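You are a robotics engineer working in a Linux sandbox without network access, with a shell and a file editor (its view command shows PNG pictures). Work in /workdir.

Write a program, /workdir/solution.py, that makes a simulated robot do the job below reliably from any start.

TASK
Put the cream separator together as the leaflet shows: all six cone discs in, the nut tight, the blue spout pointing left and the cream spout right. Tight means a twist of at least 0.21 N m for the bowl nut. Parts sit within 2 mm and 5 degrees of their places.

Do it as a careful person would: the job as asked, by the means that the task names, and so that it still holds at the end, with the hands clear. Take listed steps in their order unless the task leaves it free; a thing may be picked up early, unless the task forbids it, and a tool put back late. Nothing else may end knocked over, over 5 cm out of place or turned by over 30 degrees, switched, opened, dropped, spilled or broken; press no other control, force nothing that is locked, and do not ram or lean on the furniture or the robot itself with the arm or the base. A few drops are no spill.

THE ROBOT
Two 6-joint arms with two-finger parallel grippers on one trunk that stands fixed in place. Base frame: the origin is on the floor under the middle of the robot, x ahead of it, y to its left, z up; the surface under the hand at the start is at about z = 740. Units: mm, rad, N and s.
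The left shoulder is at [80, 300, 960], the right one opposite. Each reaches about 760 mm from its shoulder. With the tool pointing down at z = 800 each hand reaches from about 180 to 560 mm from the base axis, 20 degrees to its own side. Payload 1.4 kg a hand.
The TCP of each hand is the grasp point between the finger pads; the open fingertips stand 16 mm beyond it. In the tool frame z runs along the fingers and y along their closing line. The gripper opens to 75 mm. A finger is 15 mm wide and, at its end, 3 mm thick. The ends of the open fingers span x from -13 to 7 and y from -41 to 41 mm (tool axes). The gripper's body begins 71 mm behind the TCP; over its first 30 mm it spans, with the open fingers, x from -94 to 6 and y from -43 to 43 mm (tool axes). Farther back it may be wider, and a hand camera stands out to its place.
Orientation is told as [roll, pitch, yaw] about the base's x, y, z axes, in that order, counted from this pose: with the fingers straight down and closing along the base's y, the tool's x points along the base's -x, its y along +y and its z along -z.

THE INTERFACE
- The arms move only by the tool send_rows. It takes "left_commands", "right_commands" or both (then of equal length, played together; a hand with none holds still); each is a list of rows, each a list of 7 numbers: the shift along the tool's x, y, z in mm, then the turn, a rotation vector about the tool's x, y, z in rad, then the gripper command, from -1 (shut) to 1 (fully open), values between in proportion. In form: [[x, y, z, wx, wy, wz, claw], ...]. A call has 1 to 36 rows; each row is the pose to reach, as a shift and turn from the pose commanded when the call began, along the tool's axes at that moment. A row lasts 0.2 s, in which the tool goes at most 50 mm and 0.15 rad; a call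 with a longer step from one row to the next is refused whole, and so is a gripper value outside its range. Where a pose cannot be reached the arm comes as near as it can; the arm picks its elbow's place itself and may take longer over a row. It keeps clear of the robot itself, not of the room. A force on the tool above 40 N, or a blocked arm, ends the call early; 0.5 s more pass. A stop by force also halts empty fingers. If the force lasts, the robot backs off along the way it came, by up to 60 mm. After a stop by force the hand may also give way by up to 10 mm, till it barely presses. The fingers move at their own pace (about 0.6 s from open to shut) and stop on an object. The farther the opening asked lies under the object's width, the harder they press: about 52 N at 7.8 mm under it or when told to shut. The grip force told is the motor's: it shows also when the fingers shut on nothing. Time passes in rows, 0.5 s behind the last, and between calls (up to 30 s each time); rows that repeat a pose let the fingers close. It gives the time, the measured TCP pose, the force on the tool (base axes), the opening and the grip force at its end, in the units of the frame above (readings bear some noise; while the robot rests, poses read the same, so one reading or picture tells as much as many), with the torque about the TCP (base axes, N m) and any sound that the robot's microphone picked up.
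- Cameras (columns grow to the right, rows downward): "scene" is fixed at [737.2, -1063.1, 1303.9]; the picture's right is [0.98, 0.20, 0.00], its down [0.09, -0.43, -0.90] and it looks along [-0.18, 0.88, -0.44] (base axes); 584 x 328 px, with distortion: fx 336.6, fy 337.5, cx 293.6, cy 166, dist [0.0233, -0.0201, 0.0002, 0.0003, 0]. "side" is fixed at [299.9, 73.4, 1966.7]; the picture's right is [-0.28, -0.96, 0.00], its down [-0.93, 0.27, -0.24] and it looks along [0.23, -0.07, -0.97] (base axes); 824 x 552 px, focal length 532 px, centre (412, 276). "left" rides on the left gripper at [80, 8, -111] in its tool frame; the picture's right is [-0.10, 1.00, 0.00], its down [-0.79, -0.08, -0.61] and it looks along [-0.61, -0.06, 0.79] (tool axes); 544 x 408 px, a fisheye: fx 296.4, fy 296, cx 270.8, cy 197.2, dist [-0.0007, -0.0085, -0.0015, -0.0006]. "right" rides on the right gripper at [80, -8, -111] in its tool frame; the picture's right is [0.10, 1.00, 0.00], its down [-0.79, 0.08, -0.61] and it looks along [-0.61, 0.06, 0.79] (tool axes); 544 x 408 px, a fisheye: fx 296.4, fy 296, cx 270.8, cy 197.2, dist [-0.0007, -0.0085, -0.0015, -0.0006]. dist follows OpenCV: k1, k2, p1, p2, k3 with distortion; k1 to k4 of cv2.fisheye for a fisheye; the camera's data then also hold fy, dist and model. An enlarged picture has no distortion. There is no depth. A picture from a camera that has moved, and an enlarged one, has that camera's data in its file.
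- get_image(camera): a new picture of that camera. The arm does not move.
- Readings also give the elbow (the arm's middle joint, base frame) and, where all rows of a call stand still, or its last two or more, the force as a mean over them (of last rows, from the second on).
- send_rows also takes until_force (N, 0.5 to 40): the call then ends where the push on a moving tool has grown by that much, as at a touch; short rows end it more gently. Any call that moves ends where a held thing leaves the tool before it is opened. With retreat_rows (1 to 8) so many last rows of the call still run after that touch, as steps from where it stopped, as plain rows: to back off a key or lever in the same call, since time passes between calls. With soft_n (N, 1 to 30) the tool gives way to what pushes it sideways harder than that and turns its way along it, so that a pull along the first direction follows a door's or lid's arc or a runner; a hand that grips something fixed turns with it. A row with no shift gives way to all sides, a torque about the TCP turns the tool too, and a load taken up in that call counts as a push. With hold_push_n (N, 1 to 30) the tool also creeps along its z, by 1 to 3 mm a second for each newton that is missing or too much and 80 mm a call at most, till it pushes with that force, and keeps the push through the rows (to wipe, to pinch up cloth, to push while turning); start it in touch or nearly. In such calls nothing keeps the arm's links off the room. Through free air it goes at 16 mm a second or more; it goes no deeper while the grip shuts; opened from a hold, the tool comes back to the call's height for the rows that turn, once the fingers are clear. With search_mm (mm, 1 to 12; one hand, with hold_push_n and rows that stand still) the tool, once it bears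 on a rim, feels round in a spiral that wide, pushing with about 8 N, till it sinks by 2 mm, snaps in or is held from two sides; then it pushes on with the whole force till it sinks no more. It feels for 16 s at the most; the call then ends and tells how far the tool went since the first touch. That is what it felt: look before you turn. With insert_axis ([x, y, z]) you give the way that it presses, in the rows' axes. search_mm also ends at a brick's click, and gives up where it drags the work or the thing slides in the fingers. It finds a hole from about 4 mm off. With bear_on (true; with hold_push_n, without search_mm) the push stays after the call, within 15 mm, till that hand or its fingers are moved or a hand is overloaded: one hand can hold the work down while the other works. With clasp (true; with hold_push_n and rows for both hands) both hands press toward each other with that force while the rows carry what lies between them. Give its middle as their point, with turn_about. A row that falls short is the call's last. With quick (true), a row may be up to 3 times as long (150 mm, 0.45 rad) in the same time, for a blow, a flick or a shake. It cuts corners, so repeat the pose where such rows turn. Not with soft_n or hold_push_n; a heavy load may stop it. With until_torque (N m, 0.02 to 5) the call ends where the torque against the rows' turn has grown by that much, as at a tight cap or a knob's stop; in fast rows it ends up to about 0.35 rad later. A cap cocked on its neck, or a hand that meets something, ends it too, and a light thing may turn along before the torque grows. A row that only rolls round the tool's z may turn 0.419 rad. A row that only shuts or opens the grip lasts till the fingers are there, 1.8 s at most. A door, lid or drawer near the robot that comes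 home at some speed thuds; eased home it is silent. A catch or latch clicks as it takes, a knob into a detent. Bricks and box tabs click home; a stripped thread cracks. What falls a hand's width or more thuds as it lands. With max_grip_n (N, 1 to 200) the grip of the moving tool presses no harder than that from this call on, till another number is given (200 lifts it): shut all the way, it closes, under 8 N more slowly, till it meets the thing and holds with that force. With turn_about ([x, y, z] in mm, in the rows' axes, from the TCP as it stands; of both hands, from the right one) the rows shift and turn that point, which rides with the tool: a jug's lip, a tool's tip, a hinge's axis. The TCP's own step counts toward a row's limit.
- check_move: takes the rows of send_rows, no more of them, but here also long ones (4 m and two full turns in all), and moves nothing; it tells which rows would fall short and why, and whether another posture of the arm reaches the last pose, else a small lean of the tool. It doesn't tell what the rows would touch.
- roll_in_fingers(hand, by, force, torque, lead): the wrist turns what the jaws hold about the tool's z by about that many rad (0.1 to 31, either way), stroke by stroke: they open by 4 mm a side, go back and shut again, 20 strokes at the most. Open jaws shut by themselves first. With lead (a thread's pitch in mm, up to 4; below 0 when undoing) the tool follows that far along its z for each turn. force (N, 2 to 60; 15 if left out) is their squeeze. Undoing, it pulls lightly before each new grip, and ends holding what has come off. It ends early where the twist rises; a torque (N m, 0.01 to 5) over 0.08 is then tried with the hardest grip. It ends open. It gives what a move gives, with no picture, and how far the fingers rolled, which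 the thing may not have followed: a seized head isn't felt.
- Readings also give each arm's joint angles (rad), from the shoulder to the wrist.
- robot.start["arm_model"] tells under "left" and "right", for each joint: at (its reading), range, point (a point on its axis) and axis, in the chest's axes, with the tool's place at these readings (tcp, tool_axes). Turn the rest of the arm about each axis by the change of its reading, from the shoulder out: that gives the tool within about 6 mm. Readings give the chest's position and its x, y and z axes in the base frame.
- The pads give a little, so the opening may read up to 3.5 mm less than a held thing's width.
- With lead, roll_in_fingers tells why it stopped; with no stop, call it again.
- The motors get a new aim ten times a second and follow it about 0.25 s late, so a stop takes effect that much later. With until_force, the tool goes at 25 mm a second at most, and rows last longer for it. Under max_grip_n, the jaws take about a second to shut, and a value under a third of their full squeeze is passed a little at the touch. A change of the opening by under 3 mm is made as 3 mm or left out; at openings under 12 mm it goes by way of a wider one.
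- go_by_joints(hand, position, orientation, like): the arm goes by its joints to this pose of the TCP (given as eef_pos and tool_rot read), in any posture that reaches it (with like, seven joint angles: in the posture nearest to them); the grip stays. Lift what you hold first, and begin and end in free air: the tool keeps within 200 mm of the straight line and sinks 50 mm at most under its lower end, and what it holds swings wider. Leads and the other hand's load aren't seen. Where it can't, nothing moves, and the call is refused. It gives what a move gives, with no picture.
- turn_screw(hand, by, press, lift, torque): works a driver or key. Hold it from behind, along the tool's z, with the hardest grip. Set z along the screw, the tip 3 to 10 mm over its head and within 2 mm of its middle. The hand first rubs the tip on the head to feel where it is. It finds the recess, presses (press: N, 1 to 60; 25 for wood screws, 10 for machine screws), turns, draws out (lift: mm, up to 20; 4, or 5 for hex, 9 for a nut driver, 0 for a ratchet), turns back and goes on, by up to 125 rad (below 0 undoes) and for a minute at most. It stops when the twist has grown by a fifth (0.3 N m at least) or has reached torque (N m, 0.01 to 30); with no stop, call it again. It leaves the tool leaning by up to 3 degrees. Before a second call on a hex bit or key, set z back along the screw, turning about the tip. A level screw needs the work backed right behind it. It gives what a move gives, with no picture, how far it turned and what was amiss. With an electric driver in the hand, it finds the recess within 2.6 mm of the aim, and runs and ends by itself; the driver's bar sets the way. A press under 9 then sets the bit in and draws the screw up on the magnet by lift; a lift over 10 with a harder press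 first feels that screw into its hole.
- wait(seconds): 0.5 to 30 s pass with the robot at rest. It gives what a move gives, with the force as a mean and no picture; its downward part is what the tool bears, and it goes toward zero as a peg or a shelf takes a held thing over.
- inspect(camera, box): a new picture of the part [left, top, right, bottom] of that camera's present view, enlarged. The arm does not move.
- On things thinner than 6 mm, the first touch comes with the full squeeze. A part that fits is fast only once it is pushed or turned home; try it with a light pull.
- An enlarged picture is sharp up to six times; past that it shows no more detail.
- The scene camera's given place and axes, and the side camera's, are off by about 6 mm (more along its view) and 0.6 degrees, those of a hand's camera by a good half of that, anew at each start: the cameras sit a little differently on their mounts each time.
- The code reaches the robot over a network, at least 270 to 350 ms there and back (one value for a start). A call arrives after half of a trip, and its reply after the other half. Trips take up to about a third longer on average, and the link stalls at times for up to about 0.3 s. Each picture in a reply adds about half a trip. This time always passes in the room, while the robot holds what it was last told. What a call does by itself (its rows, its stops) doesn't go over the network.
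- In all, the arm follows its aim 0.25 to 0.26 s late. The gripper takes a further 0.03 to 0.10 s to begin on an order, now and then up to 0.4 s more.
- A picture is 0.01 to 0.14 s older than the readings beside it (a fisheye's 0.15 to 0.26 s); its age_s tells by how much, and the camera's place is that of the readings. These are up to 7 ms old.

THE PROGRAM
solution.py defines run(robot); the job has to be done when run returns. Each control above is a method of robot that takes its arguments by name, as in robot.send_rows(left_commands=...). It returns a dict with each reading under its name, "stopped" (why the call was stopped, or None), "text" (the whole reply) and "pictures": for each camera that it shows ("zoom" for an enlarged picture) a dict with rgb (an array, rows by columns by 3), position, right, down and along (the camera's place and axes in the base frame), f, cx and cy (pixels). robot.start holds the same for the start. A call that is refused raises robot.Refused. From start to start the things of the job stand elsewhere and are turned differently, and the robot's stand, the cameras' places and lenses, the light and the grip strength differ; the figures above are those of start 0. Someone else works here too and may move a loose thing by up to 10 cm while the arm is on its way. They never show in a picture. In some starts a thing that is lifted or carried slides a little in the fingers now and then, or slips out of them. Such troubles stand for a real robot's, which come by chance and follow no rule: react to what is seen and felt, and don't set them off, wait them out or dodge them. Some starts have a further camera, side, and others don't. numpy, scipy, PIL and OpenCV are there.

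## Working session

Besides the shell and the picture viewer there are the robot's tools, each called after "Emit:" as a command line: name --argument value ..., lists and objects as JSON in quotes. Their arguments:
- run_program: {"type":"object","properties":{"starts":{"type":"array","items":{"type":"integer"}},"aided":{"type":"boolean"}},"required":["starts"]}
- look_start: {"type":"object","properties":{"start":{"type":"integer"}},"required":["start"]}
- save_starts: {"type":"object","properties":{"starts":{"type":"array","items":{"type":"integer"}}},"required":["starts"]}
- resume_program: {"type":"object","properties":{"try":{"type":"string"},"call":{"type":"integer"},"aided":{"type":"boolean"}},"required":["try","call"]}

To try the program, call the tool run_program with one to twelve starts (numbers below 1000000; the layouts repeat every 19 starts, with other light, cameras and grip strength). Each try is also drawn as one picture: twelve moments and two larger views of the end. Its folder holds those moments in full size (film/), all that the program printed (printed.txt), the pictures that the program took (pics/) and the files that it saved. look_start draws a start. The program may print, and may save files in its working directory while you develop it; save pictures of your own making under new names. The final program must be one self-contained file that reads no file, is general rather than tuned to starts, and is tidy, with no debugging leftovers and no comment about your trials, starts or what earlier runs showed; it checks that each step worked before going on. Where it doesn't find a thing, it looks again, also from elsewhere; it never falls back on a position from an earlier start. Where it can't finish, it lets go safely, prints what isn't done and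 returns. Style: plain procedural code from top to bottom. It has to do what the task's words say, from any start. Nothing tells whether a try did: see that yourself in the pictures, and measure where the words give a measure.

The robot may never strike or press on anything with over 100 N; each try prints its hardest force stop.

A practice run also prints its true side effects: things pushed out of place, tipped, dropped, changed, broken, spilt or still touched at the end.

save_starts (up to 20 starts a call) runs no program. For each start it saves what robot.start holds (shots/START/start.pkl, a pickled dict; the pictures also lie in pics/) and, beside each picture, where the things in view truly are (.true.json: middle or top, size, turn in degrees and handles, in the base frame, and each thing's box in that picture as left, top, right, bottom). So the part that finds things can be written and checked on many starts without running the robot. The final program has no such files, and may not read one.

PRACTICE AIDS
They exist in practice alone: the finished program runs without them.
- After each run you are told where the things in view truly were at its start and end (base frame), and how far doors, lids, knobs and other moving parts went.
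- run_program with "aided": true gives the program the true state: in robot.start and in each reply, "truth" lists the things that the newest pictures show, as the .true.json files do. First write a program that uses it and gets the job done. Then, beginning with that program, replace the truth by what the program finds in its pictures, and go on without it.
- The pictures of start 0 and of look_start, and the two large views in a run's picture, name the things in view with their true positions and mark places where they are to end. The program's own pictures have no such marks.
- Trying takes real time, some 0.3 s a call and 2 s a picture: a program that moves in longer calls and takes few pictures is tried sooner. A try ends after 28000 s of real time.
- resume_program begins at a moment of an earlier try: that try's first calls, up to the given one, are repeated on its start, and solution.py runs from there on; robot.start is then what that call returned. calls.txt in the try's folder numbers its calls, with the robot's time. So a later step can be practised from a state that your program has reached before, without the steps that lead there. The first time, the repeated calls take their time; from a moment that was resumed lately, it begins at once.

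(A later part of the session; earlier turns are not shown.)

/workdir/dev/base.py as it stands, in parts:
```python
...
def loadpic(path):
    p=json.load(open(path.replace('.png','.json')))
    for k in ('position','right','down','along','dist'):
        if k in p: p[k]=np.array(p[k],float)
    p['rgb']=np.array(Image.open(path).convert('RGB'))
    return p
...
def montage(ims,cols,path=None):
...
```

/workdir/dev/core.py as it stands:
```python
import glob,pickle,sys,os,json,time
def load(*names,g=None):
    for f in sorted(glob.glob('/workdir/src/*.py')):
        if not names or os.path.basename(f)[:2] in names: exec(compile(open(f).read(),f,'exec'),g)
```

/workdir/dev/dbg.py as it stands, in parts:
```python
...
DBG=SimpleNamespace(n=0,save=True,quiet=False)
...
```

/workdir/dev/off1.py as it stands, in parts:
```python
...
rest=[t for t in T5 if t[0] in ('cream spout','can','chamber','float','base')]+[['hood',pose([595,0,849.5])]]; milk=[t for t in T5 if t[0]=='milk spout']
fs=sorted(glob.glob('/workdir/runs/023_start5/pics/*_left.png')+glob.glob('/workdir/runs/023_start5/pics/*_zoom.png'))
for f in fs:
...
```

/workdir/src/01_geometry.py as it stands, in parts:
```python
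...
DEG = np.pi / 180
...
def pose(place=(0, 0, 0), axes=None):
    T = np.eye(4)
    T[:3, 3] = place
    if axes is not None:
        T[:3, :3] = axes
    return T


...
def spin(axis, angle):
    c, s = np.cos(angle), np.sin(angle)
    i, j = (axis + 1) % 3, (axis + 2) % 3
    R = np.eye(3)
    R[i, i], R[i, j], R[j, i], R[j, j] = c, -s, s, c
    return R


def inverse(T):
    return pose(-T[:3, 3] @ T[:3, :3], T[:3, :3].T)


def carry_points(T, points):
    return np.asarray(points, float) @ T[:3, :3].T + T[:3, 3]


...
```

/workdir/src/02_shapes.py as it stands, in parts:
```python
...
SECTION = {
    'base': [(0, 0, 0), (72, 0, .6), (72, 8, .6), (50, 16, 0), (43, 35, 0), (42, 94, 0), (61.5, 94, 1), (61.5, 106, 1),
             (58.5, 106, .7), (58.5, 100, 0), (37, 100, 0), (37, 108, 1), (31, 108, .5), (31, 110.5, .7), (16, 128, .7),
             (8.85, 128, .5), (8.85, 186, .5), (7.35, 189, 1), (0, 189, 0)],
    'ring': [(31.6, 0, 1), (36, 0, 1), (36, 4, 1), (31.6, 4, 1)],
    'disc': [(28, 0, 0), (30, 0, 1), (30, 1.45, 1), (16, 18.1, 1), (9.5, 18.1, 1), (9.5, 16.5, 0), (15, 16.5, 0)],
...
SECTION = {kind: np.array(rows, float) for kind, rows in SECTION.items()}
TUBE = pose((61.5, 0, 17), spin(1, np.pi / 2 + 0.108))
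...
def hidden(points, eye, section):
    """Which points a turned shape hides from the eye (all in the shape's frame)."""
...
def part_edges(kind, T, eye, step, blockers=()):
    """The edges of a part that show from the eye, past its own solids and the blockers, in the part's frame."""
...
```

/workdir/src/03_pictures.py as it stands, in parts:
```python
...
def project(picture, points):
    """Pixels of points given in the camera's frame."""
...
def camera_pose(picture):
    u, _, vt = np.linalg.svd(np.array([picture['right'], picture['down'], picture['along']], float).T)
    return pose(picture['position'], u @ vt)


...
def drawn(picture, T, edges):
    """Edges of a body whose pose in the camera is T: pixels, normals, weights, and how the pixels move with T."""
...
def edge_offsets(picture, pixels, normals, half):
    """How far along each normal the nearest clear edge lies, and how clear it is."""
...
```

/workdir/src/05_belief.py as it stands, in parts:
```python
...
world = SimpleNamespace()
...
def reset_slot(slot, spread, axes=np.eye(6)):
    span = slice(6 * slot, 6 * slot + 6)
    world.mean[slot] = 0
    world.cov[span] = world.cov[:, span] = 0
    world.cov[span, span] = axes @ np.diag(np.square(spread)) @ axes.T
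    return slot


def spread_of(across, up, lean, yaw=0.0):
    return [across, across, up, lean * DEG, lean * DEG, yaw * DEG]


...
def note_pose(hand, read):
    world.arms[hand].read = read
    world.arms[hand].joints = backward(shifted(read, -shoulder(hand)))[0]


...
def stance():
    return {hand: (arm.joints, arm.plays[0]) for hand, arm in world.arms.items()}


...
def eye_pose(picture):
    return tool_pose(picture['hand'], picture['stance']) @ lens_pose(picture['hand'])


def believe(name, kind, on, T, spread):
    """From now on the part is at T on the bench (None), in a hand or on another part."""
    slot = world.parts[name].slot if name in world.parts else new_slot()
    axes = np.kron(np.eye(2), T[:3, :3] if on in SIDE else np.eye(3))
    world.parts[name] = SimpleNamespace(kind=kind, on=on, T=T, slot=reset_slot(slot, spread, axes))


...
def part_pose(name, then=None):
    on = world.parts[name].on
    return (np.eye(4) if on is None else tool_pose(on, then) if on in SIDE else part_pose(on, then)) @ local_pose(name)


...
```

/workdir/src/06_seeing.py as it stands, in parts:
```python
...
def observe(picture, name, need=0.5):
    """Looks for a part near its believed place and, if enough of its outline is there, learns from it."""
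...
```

```bash
cd /workdir && ls runs/023_start5/pics | tr '\n' ' '; echo; cat runs/023_start5/printed.txt | cut -c1-220 | head -120; cat dev/armfit.py
```

```text
553_side.json 553_side.png 557_right.json 557_right.png 559_right.json 559_right.png 562_left.json 562_left.png 564_left.json 564_left.png 566_left.json 566_left.png 568_zoom.json 568_zoom.png 576_zoom.json 576_zoom.png 577_side.json 577_side.png 579_zoom.json 579_zoom.png 583_side.json 583_side.png 584_zoom.json 584_zoom.png 586_zoom.json 586_zoom.png 596_side.json 596_side.png 598_zoom.json 598_zoom.png 602_right.json 602_right.png 604_zoom.json 604_zoom.png 608_zoom.json 608_zoom.png 609_side.json 609_side.png 611_zoom.json 611_zoom.png 615_side.json 615_side.png 616_zoom.json 616_zoom.png 618_zoom.json 618_zoom.png 629_side.json 629_side.png 631_zoom.json 631_zoom.png 
   see#1 l w fingers fit 0.92 OK at [397.2 300.3 883. ] axis [ 0.1 -0.3] inno [4.4 1.9 4.5] dist 142
   see#2 r w fingers fit 0.91 OK at [ 397.6 -298.1  883.4] axis [0.1 0.3] inno [-2.5  0.   7.5] dist 144
milk spout [699.1 204.3 740. ] 121.0
cream spout [ 525.4 -191.5  740. ] -65.0
chamber [773. -49. 740.] 60.99999999999999
float [ 488. -451.  740.] -83.0
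can [ 709. -452.  740.] 178.0
['base', 'can', 'cream spout', 'milk spout', 'chamber', 'float']
['base', 'can', 'cream spout', 'milk spout', 'chamber', 'hood', 'float']
right [ 0.6  0.3 -1.2  3.   1.  -2.6] [-1.5 -0.2  1.9]
['base', 'can', 'cream spout', 'milk spout', 'chamber', 'hood', 'float']
['base', 'can', 'cream spout', 'milk spout', 'chamber', 'hood', 'float']
left [ 0.   0.4 -0.9  6.9 -0.2 -0. ] [-1.6  0.9  1.2]
CHECKPOINT start calls 12
      mv l err [ -3.    1.3 -12.8   0.3   1.2  -0.2] sag [ 0.1  0.   0.  -0.   0.1  0. ]
   see#31 l w milk spout fit 0.71 OK at [700.8 206.6 739.5] axis [-0.   0.3] inno [-0.6  5.7  2.1] dist 175
      mv l err [-0.9  1.4 -0.   0.3  0.1  0.3] sag [ 0.1 -0.2 -0.1  0.   0.  -0. ]
   see#32 l z milk spout fit 0.69 OK at [700.8 206.6 739.5] axis [0.1 0.2] inno [-1.9  1.1 -0.4] dist 173
      mv l err [ 1.3  0.4  3.3 -0.1 -0.2  0.2] sag [ 0.1 -0.2 -0.1 -0.   0.1 -0. ]
      mv l err [-0.  -0.7 -1.7 -0.1 -0.3 -0.1] sag [ 0.1 -0.2 -0.  -0.1  0.1  0. ]
      mv l err [ 1.2  1.7  2.3 -0.2 -0.1  0.1] sag [ 0.1 -0.2 -0.2  0.1  0.1  0. ]
      mv l err [ 0.7 -0.8  0.6 -0.1 -0.1 -0.1] sag [ 0.  -0.1 -0.1  0.1  0.   0. ]
at grasp milk spout l tcp [705.4 145.8 778.9] open 16.6 F [ 0.1 -0.5  0.6] M [ 1. -2. -3.]
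gripped l tcp [705.1 146.1 778.7] open 4.3 F [-1.1  0.2  0.1] M [-3. -5. -5.]
      mv l err [-3.5  1.6 -4.   0.3  1.1  0.1] sag [ 0.  -0.1 -0.1  0.1  0.   0. ]
lifted l tcp [701.5 147.7 824.7] open 4.3 F [-0.5 -0.1 -1.9] M [-9. -7.  1.]
   see#33 l z milk spout fit 0.72 OK at [696.4 206.1 785.6] axis [ 1.3 -0.5] inno [-1.3 -0.6 -0.7] dist 162
   TRUE milk spout [695.5 205.  782. ] top 848.0 tilt 1 yaw 120.0
   lean 1.4 grip None
place heading -24.182272153701433
      mv l err [ 0.8 -0.2 -6.2  0.3  1.1  0.1] sag [ 0.  -0.2 -0.1 -0.2  0.   0. ]
   see#34 l z base fit 0.81 OK at [595.2   0.6 740.3] axis [0.2 0.1] inno [ 2.1 -2.6 -1. ] dist 295
   see#35 l z milk spout fit 0.69 OK at [594.7  -1.5 939.1] axis [-0.6  0.3] inno [ 0.5 -0.6  1.7] dist 164
      mv l err [-1.6  0.8  0.7 -0.   0.2 -0.1] sag [-0.  -0.5  0.3 -0.5 -0.   0.1]
      mv l err [-0.7 -0.4  1.9 -0.1  0.  -0.1] sag [-0.  -0.4  0.2 -0.6 -0.1  0.1]
      mv l err [-1.5  0.4 -4.1  0.2  0.3  0.1] sag [-0.  -0.4  0.3 -0.6 -0.1  0.2]
hover l tcp [565.3 -51.6 982.3] open 4.3 F [-0.7  1.5 -2.3] M [-13.  -2.  -2.]
   TRUE milk spout [589.1   0.1 933. ] top 996.0 tilt 1 yaw 87.0
   believed [592.9   1.1 941.7] [594.9   0.6 740.8]
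CHECKPOINT milkhover calls 30
      mv l err [-1.8  0.1 -1.7  0.2  0.2 -0. ] sag [ 0.  -0.4  0.  -0.5 -0.1  0.2]
lowered to 150 is 148.3 [-1.9  0.2] l tcp [565.1 -51.9 929.6] open 4.3 F [ 0.1 -0.9 -0.9] M [-10.   4.   1.]
   see#36 l z base fit 0.33 NO at [593.    0.4 739. ] axis [-0.2  0.3] inno [-1.2 -1.8 -1.5] dist 254
   see#37 l z milk spout fit 0.69 OK at [593.7   2.1 888.5] axis [-0.5  0.1] inno [ 0.2 -0.3  0.7] dist 164
      mv l err [ 1.5 -0.8  7.9 -0.4 -0.7  0. ] sag [ 0.  -0.4  0.  -0.5 -0.1  0.2]
lowered to 98 is 105.9 [ 2.  -1.1] l tcp [568.4 -52.7 887.4] open 4.3 F [-3.9  1.4  0.8] M [-4.  4.  8.]
      mv l err [ 0.7 -1.2  0.1 -0.5 -0.4  0. ] sag [ 0.  -0.4  0.  -0.5 -0.1  0.2]
wiggled 1.5 1.5 is 105.7 [ 0.9 -1.5] l tcp [567.6 -53.1 887.5] open 4.3 F [ 1.2 -1.1 -0.2] M [-4.  7. -2.]
      mv l err [ 2.9 -0.8  8.5 -0.6 -0.9  0. ] sag [ 0.  -0.4  0.  -0.5 -0.1  0.2]
lowered to 98 is 106.4 [ 3.5 -1.2] l tcp [569.8 -52.7 888. ] open 4.3 F [ 1.9 -1.1  1.5] M [12. 18.  3.]
      mv l err [ 1.2 -1.8 -0.8 -0.3 -0.5  0.1] sag [ 0.  -0.4  0.  -0.5 -0.1  0.2]
wiggled 2.5 2.0 is 105.5 [ 1.4 -2. ] l tcp [568.1 -53.8 887. ] open 4.3 F [-0.2  1.1  1. ] M [-1.  1.  0.]
      mv l err [ 3.3 -1.3  8.2 -0.4 -1.1  0.2] sag [ 0.  -0.4  0.  -0.5 -0.1  0.2]
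lowered to 98 is 106.3 [ 4.  -1.5] l tcp [570.2 -53.2 887.7] open 4.3 F [ 0.7 -0.8  1. ] M [ 7. 19.  5.]
      mv l err [ 1.1 -2.  -0.9 -0.7 -0.4  0.2] sag [ 0.  -0.4  0.  -0.5 -0.1  0.2]
wiggled 3.5 3.0 is 105.0 [ 1.3 -2.4] l tcp [568.  -53.9 887. ] open 4.3 F [ 2.  -1.   1.1] M [11. 19. -4.]
      mv l err [ 2.7 -0.9  8.4 -0.7 -1.1  0.2] sag [ 0.  -0.4  0.  -0.5 -0.1  0.2]
lowered to 98 is 106.3 [ 3.3 -1.3] l tcp [569.6 -52.8 888. ] open 4.3 F [ 0.5 -0.8  0.8] M [-1. 15.  0.]
   TRUE milk spout [594.7   1.  840. ] top 900.0 tilt 0 yaw 88.0
      mv l err [-0.3 -0.6 -1.9  0.   0.1 -0.1] sag [0. 0. 0. 0. 0. 0.]
   see#38 l z milk spout fit 0.66 OK at [595.8  -0.1 845.2] axis [-0.2  0.6] inno [0.1 5.7 3.3] dist 179
      mv l err [-2.2 -0.9  1.1 -0.2  0.  -0.1] sag [ 0. -0. -0.  0. -0. -0.]
CHECKPOINT milk calls 46
      mv r err [ 0.  -1.5 -0.7  0.2  0.2 -0.2] sag [-0.  -0.   0.1 -0.  -0.   0.1]
   see#39 r w cream spout fit 0.72 OK at [ 526.1 -190.7  739.3] axis [-0.2 -0.1] inno [0.5 1.1 4. ] dist 186
      mv r err [-0.8 -0.7 -0.2  0.   0.3 -0.2] sag [ 0.  -0.   0.1  0.   0.   0. ]
   see#40 r z cream spout fit 0.65 OK at [ 526.1 -190.6  739.3] axis [-0.2  0.3] inno [ 0.9 -0.5  2.1] dist 178
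      mv r err [-0.9 -0.4 -0.8  0.2  0.3 -0. ] sag [ 0.1 -0.   0.1 -0.   0.  -0. ]
at grasp cream spout r tcp [ 479.4 -151.9  777.4] open 16.6 F [ 0.  -1.2  0.8] M [ 0. -1.  4.]
gripped r tcp [ 479.9 -151.8  777.3] open 4.7 F [ 0.9 -0.3  1.3] M [ 3. 11.  6.]
      mv r err [-4.3 -1.2 -4.3 -0.2  1.1  0.1] sag [ 0.1 -0.   0.  -0.1  0.1 -0. ]
lifted r tcp [ 475.7 -153.   823. ] open 4.7 F [-0.6 -0.1 -3. ] M [ 3. -3.  1.]
   see#41 r z cream spout fit 0.77 OK at [ 519.  -191.1  783.9] axis [ 1.1 -0. ] inno [ 1.7  0.5 -2.3] dist 163
   TRUE cream spout [ 518.5 -192.9  783. ] top 827.0 tilt 1 yaw -67.0
   lean 1.1 grip None
place heading 18.008280319204125
      mv r err [-2.2  1.2  8.4  0.5 -0.3  0.2] sag [ 0.1 -0.1 -0.  -0.3  0.1 -0. ]
   see#42 r z base fit 0.62 OK at [595.1   0.7 740.7] axis [ 0.1 -0.1] inno [ 4.8 -0.1 -0.2] dist 304
   see#43 r z cream spout fit 0.68 OK at [594.6  -0.2 953.7] axis [-0.4  0.1] inno [ 0.  -0.  -0.1] dist 163
      mv r err [-1.3 -0.3 -3.2 -0.1  0.6  0. ] sag [ 0.1  0.1  0.1 -0.4  0.2 -0. ]
      mv r err [-0.1  1.4 -1.6  0.1  0.1 -0. ] sag [ 0.1  0.   0.1 -0.5  0.2 -0.1]
      mv r err [-1.5 -0.9 -4.4 -0.4  0.4  0. ] sag [ 0.1 -0.   0.1 -0.5  0.2 -0.1]
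hover r tcp [572.7  54.7 978.6] open 4.7 F [ 1.1  0.2 -1.5] M [12.  7. -1.]
   TRUE cream spout [593.9   0.9 938. ] top 983.0 tilt 1 yaw -93.0
   believed [593.3  -0.6 941.5] [595.1   0.7 740.7]
      mv r err [-0.5 -0.5 -1.9 -0.2  0.3 -0. ] sag [ 0.   0.  -0.1 -0.4  0.2 -0.1]
lowered to 160 is 158.2 [-0.7 -0.6] r tcp [573.7  55.1 936.1] open 4.7 F [ 0.   0.4 -0.5] M [6. 2. 2.]
   see#44 r z milk spout fit 0.66 OK at [596.    0.3 843.4] axis [-0.1 -0.1] inno [ 1.6 -3.7  0.8] dist 190
   see#45 r z cream spout fit 0.67 OK at [594.6  -0.1 900.5] axis [0.1 0.8] inno [-0.1 -0.1 -0.1] dist 163
      mv r err [ 1.   0.4  5.9  0.2 -0.4 -0.1] sag [ 0.   0.  -0.1 -0.4  0.2 -0.1]
lowered to 134 is 139.9 [1.2 0.5] r tcp [575.3  56.  918.1] open 4.7 F [1.3 2.1 2.7] M [-14.  20.  -6.]
      mv r err [ 0.5  0.8 -0.2  0.1 -0.  -0.3] sag [ 0.   0.  -0.1 -0.4  0.2 -0.1]
wiggled 1.5 1.5 is 139.6 [0.3 0.7] r tcp [574.8  56.3 917.8] open 4.7 F [1.2 1.2 0.8] M [-5.  9. -3.]
      mv r err [ 0.8  1.4  6.1  0.3 -0.5 -0.1] sag [ 0.   0.  -0.1 -0.4  0.2 -0.1]
lowered to 134 is 140.0 [1.  1.5] r tcp [575.1  57.  918.2] open 4.7 F [2.8 1.9 2.5] M [-1. 18. -3.]
      mv r err [ 0.7  1.3 -0.6  0.4 -0.1 -0.1] sag [ 0.   0.  -0.1 -0.4  0.2 -0.1]
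wiggled 2.5 2.0 is 139.0 [0.6 1.5] r tcp [575.   56.8 917.5] open 4.7 F [-0.3 -1.1  1.2] M [-3.  7.  1.]
      mv r err [ 1.3  0.6  5.9  0.4 -0.4 -0.2] sag [ 0.   0.  -0.1 -0.4  0.2 -0.1]
lowered to 134 is 139.7 [1.3 0.8] r tcp [575.6  56.2 918. ] open 4.7 F [2.  1.1 1.4] M [ 0. 17.  0.]
      mv r err [ 0.2  2.  -0.7  0.5  0.  -0.1] sag [ 0.   0.  -0.1 -0.4  0.2 -0.1]
wiggled 3.5 3.0 is 138.5 [0.1 2.2] r tcp [574.5  57.5 917.2] open 4.7 F [-0.2 -0.5  1.6] M [-4. 15. -4.]
      mv r err [ 1.4  0.5  6.5  0.5 -0.7 -0.3] sag [ 0.   0.  -0.1 -0.4  0.2 -0.1]
lowered to 134 is 140.3 [1.6 0.8] r tcp [575.7  56.1 918.7] open 4.7 F [3.5 3.4 0.9] M [-2. 23. -8.]
   TRUE cream spout [596.6   0.9 876. ] top 918.0 tilt 0 yaw -94.0
      mv r err [-0.1 -0.4 -0.9 -0.1  0.2  0. ] sag [0. 0. 0. 0. 0. 0.]
   see#46 r z cream spout fit 0.68 OK at [595.4   0.8 877.9] axis [ 0.3 -0.1] inno [0.1 1.4 1.1] dist 179
      mv r err [ 0.3 -0.2 -0.3  0.1 -0.1  0. ] sag [ 0. -0.  0. -0.  0.  0.]
CHECKPOINT cream calls 77
from core import *; load('01','02','03',g=globals())
from base import montage, truth
from fing import MOUNT
NAME={'sealing ring':'ring','cone disc':'disc','bowl hood':'hood','bowl nut':'nut','float chamber':'chamber','milk can':'can'}
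def true_things(tr):
    out=[]
    for t in tr:
        k=NAME.get(t['name'],t['name'])
        if k not in SECTION: continue
        y=t['yaw']*DEG; c=np.array(t['centre'][:2])
        if k.endswith('spout'): c=c-37*np.array([np.cos(y),np.sin(y)])
        out.append([k,pose([*c,t['foot_top_z'][0]],spin(2,y))])
    return out
def hand_mask(p,camtool,w):
    m=np.full(p['rgb'].shape[:2],255,np.uint8); B=inverse(camtool)
    poly=np.vstack([FINGER_OUTER[::-1],FINGER_INNER,[(-60,0,-62),(7,0,-71),(7,24,-71)]])
    for s in (1,-1):
        q=np.vstack([np.linspace(a,b,4) for a,b in zip(poly,np.roll(poly,-1,0))]); q=(q+[0,w/2,0])*[1,s,1]
        cv2.fillPoly(m,[np.round(project(p,carry_points(B,q))).astype(np.int32)],0)
    m[295:]=0; m[:1]=0; m[:,:1]=0; m[:,-1:]=0
    yy,xx=np.mgrid[:408,:544]; m[np.hypot(xx-p['cx'],yy-p['cy'])>308]=0
    return cv2.erode(m,np.ones((11,11),np.uint8))>0
def scene_edges(things,C,f,px):
    E=[];ids=[]
    for i,(k,T) in enumerate(things):
        d=np.linalg.norm(T[:3,3]-C[:3,3]); bl=[s for j,(k2,T2) in enumerate(things) if j!=i and k2!='ring' and np.linalg.norm(T2[:3,3]-C[:3,3])<d+30 for s in solids(k2,T2)]
        P,D,W=part_edges(k,T,C[:3,3],px*d/f,bl); E.append((carry_points(T,P),D@T[:3,:3].T,W)); ids.append(np.full(len(P),i))
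    return [np.concatenate(c) for c in zip(*E)],np.concatenate(ids)
def cam_moves(p,C,E):
    # pixel motion for a change of the camera (shift, turn about itself, base axes)
    c=carry_points(inverse(C),E[0]); d=E[1]@C[:3,:3]
    px,nr,w,mv=drawn(p,np.eye(4),(c,d,E[2])); R=C[:3,:3].T
    return px,nr,w,-np.concatenate([mv[...,:3]@R,mv[...,3:]@R],-1)
def solve(p,C,things,sp=8,sa=0.045):
    best=[]
    E,_=scene_edges(things,C,p['f'],9); px,nr,w,mv=cam_moves(p,C,E); L=np.diag([sp]*3+[sa]*3)
    if len(px)<40: return None
    for z in search(p,px,nr,w,mv@L):
        C1=nudged(C,L@z)
        E,_=scene_edges(things,C1,p['f'],7); px,nr,w,mv=cam_moves(p,C1,E); L2=np.diag([3]*3+[0.012]*3)
        if len(px)<40: continue
        C1=nudged(C1,L2@search(p,px,nr,w,mv@L2)[0])
        E,_=scene_edges(things,C1,p['f'],4)
        for half in (4,3,3,2,2):
            px,nr,w,mv=cam_moves(p,C1,E); off,cl=edge_offsets(p,px,nr,half); A=np.einsum('ni,nik->nk',nr,mv); x=np.zeros(6)
            for _ in range(4):
                ww=w*cl/(1+((off-A@x)/(half/4))**2); H=(A*ww[:,None]).T@A; x=np.linalg.solve(H+np.diag([.01]*3+[100]*3),A.T@(ww*off))
            C1=nudged(C1,x)
        best.append((edge_score(p,1,px,nr,w),C1,H,len(px)))
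    return max(best,key=lambda b:b[0]) if best else None
if __name__=='__main__':
    np.set_printoptions(suppress=True,precision=1,linewidth=160)
    fx=pickle.load(open('/workdir/tmp/fing.pkl','rb'))[26:].reshape(6,6)*[2,2,2,.003,.003,.003]
    i=int(sys.argv[1]); s=(0,4,9)[i]; out=[]
    things=true_things(truth(s))
    for p in pickle.load(open(f'/workdir/runs/010_start{s}/log.pkl','rb')):
        if p['tag']!='arm': continue
        h=p['cam']; st=p['state'][h]; Tt=pose(st['p'],st['R']); M=nudged(inverse(Tt)@camera_pose(p),fx[2*i+(h=='left')])
        p['free']=hand_mask(p,M,st['w']); find_edges(p); r=solve(p,Tt@M,things)
        if r is None: print('none'); continue
        sc,C,H,n=r; d=difference(C@inverse(M),Tt)
        print(h[0],round(float(sc),2),n,np.array(st['q'])*57.3,d[:3],d[3:]/DEG)
        p.clear(); out.append(dict(h=h,sc=sc,n=n,C=C,M=M,T=Tt,q=st['q'],H=H))
    pickle.dump(out,open(f'/workdir/tmp/arm{s}.pkl','wb'))
```

```bash
cd /workdir && python - <<'E'
import sys; sys.path.insert(0,'dev')
from base import *
d='runs/023_start5/pics/'
ims=[(255*(loadpic(d+f+'.png')['rgb']/255.)**0.7).astype(np.uint8) for f in ['562_left','564_left','566_left','568_zoom','602_right','631_zoom']]
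montage([np.ascontiguousarray(i[::-1,::-1]) for i in ims],3,'tmp/a.png')
E
```

```text
(no output)
```

View /workdir/tmp/a.png

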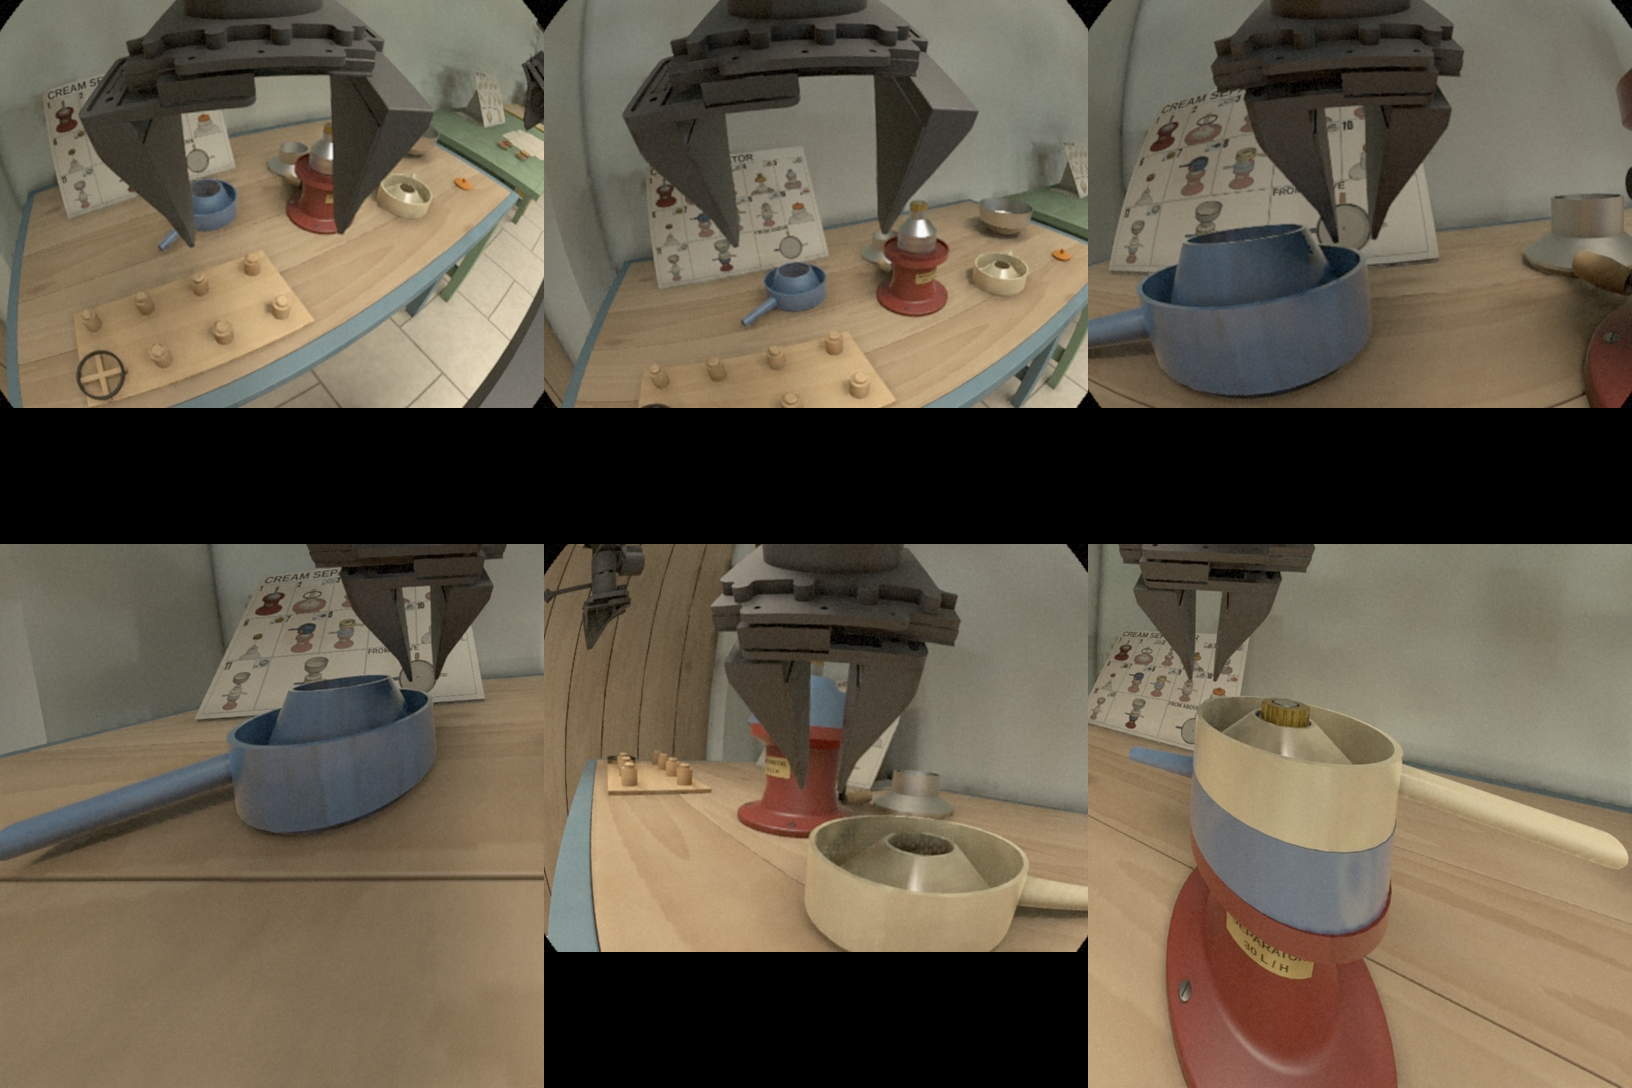

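```bash
cd /workdir && cat > dev/tube.py <<'E'
from core import *; load(g=globals())
exec(open('/workdir/dev/dbg.py').read())
from base import loadpic, montage
from scipy.optimize import least_squares
DBG.save=False; DBG.quiet=True
d='/workdir/runs/023_start5/'
W=pickle.load(open(d+'world_cream.pkl','rb'))
cases=[('564_left','left','milk spout',(699.1,204.3,740),121,75),('562_left','left','milk spout',(699.1,204.3,740),121,75),('566_left','left','milk spout',(699.1,204.3,740),121,16),('568_zoom','left','milk spout',(699.1,204.3,740),121,16),
('559_right','right','cream spout',(525.4,-191.5,740),-65,75),('602_right','right','cream spout',(525.4,-191.5,740),-65,16),('604_zoom','right','cream spout',(525.4,-191.5,740),-65,16),('598_zoom','left','milk spout',(594.7,1,840),88,16),('631_zoom','right','cream spout',(596.6,.9,876),-94,16)]
data=[]
import copy
for f,h,n,X,yaw,op in cases:
    vars(world).update(copy.deepcopy(W)); p=loadpic(d+'pics/'+f+'.png'); arm=world.arms[h]
    note_pose(h,camera_pose(p)@inverse(arm.mount)); reset_slot(arm.plays[0],spread_of(3,3,.3,.2)); p.update(hand=h,stance=stance(),opening=op)
    world.parts={k:v for k,v in world.parts.items() if k==n}
    believe(n,n,None,pose(X,spin(2,yaw*DEG)),spread_of(2,1,.3,0.001))
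    SECTION['tube'][:,2]=0; SECTION['tube'][1,2]=1e-6
    ok=observe(p,n,0.3); T=inverse(eye_pose(p))@part_pose(n,p['stance']); print(f,ok,part_pose(n)[:3,3]); data.append((p,T,n))
def edges(x,i):
    global TUBE
    z,slope,r0,r1,L=x[:5]; TUBE=pose((61.5,0,z),spin(1,np.pi/2+slope/100))
    SECTION['tube']=np.array([(0,0,0),(r0,0,.3),(r1,L,1),(0,L,0)],float)
    p,T,n=data[i]; T=T@pose((0,0,0),spin(2,x[5+i]*DEG))
    t=np.linspace(6,L-6,24); eye=carry_points(inverse(T@TUBE),np.zeros(3)); pts=[]
    for s in (-1,1):
        r=r0+(r1-r0)*t/L; a=np.arctan2(eye[1],eye[0])+s*np.arccos(r/np.hypot(*eye[:2])); pts.append(np.c_[r*np.cos(a),r*np.sin(a),t])
    P=np.vstack(pts); return project(p,carry_points(T@TUBE,P)),project(p,carry_points(T@TUBE,P+[0,0,.1])),carry_points(TUBE,P),carry_points(inverse(T),np.zeros(3))
x=np.r_[29,25,7.5,7.5,76,np.zeros(len(data))]
for half in (14,10,6,4,3,3):
    obs=[]
    for i,(p,T,n) in enumerate(data):
        u,v,P,eye=edges(x,i); t=v-u; nr=np.c_[t[:,1],-t[:,0]]/np.linalg.norm(t,axis=1)[:,None]
        hh=half if p['f']>250 and np.linalg.norm(T[:3,3])<250 else max(3,half//3)
        off,cl=edge_offsets(p,u,nr,hh); ins=(u>5).all(1)&(u<[p['rgb'].shape[1]-5,p['rgb'].shape[0]-5]).all(1)&~hidden(P,eye,SECTION[n])
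        obs.append((u+off[:,None]*nr,nr,cl*ins))
    def res(x): return np.concatenate([((edges(x,i)[0]-o[0])*o[1]).sum(1)*np.sqrt(o[2]) for i,o in enumerate(obs)]+[x[5:]/0.4,[x[4]-76]])
    r=least_squares(res,x,loss='soft_l1',f_scale=.7); x=r.x; print(half,np.round(x,2).tolist(),r.cost)
ims=[]
for i,(p,T,n) in enumerate(data):
    u=edges(x,i)[0]; T=T@pose((0,0,0),spin(2,x[5+i]*DEG)); im=(255*(p['rgb']/255.)**0.7).astype(np.uint8)
    for q in drawn(p,T,part_edges(n,T,np.zeros(3),3))[0]: cv2.circle(im,(int(q[0]*8),int(q[1]*8)),5,(0,255,0),-1,cv2.LINE_AA,3)
    c=np.clip(u.mean(0).astype(int),140,[im.shape[1]-140,im.shape[0]-140]); ims.append(cv2.resize(im[c[1]-140:c[1]+140,c[0]-140:c[0]+140][::-1,::-1],None,fx=1.5,fy=1.5))
montage(ims,3,'/workdir/tmp/a.png')
E
cd dev && python tube.py
```

```text
564_left True [700.6 204.4 740. ]
562_left True [699.1 204.7 740.1]
566_left True [699.6 205.1 740. ]
568_zoom True [699.5 204.6 740. ]
559_right True [ 524.5 -192.   740.3]
602_right True [ 525.8 -191.2  740. ]
604_zoom True [ 525.7 -190.9  739.9]
598_zoom True [595.3   0.6 840.5]
631_zoom True [596.5   1.  876.2]
14 [28.25, 23.82, 8.05, 6.84, 75.99, 0.06, -0.02, -0.08, 0.05, -1.15, -2.5, -0.06, -0.06, 0.14] 261.63112444978333
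10 [27.57, 22.61, 8.01, 6.55, 75.98, 0.48, -0.06, 0.16, -0.17, -2.03, -3.16, -0.06, -0.02, 0.25] 169.90516715530293
6 [27.31, 22.02, 7.96, 6.45, 75.99, 0.61, -0.02, -0.05, -0.13, -2.39, -3.54, -0.16, 0.12, 0.34] 152.18418326334375
4 [27.05, 21.48, 7.76, 6.52, 76.0, 0.73, 0.05, -0.09, -0.11, -2.62, -3.48, -0.16, 0.13, 0.41] 150.86488382226048
3 [26.89, 21.13, 7.47, 6.58, 76.0, 0.63, 0.11, -0.19, -0.0, -2.62, -3.53, -0.07, 0.15, 0.35] 136.22984562148827
3 [26.63, 20.76, 7.22, 6.65, 76.0, 0.36, 0.1, -0.32, 0.06, -2.61, -3.47, -0.09, 0.13, 0.37] 131.48493288203682
```

View /workdir/tmp/a.png

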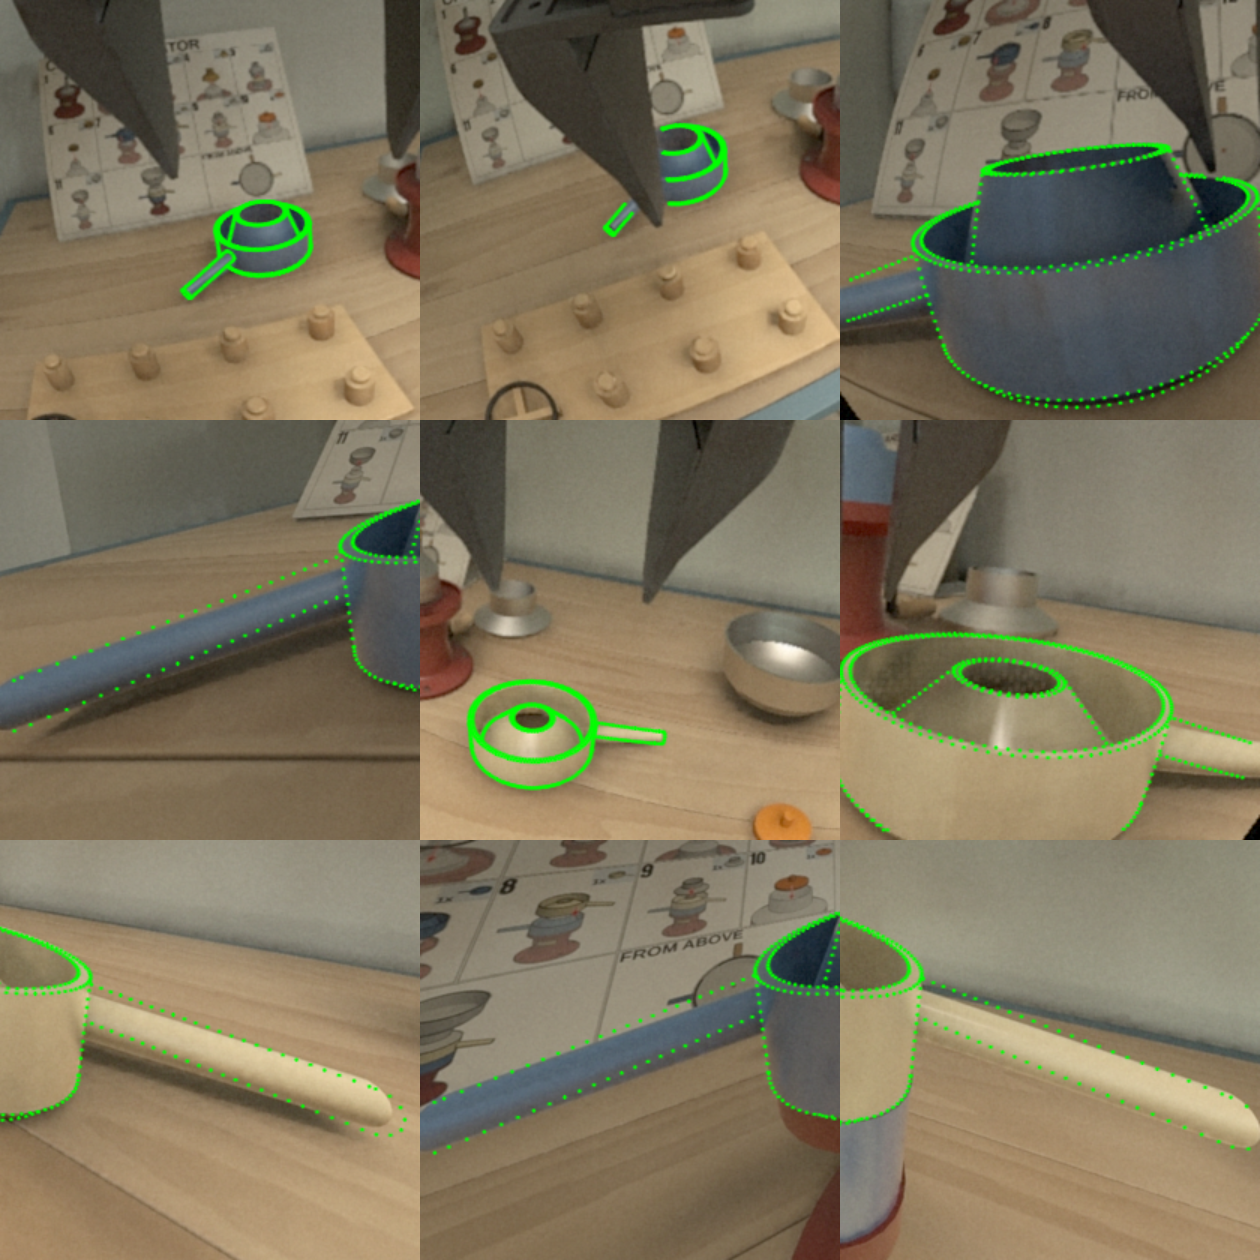

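```bash
cd /workdir/dev && sed -i 's/x=np.r_\[29,25,7.5,7.5,76,/x=np.r_[23.3,17,6.7,6.7,73,/; s/for half in (14,10,6,4,3,3)/for half in (6,5,4,3,3,3)/; s/x\[4\]-76/x[4]-73/' tube.py && python tube.py | tail -3
```

```text
3 [23.06, 15.22, 5.9, 7.16, 72.99, -0.44, 0.07, -0.02, 0.11, -1.87, -0.23, 0.81, 0.41, 0.1] 91.23075320559525
3 [23.05, 15.13, 5.9, 7.11, 73.0, -0.62, 0.07, -0.02, 0.19, -1.88, -0.19, 0.89, 0.42, 0.12] 89.47686297212607
3 [23.05, 15.08, 5.9, 7.06, 73.0, -0.63, 0.07, -0.01, 0.2, -1.89, -0.15, 0.96, 0.41, 0.11] 86.23772541493008
```

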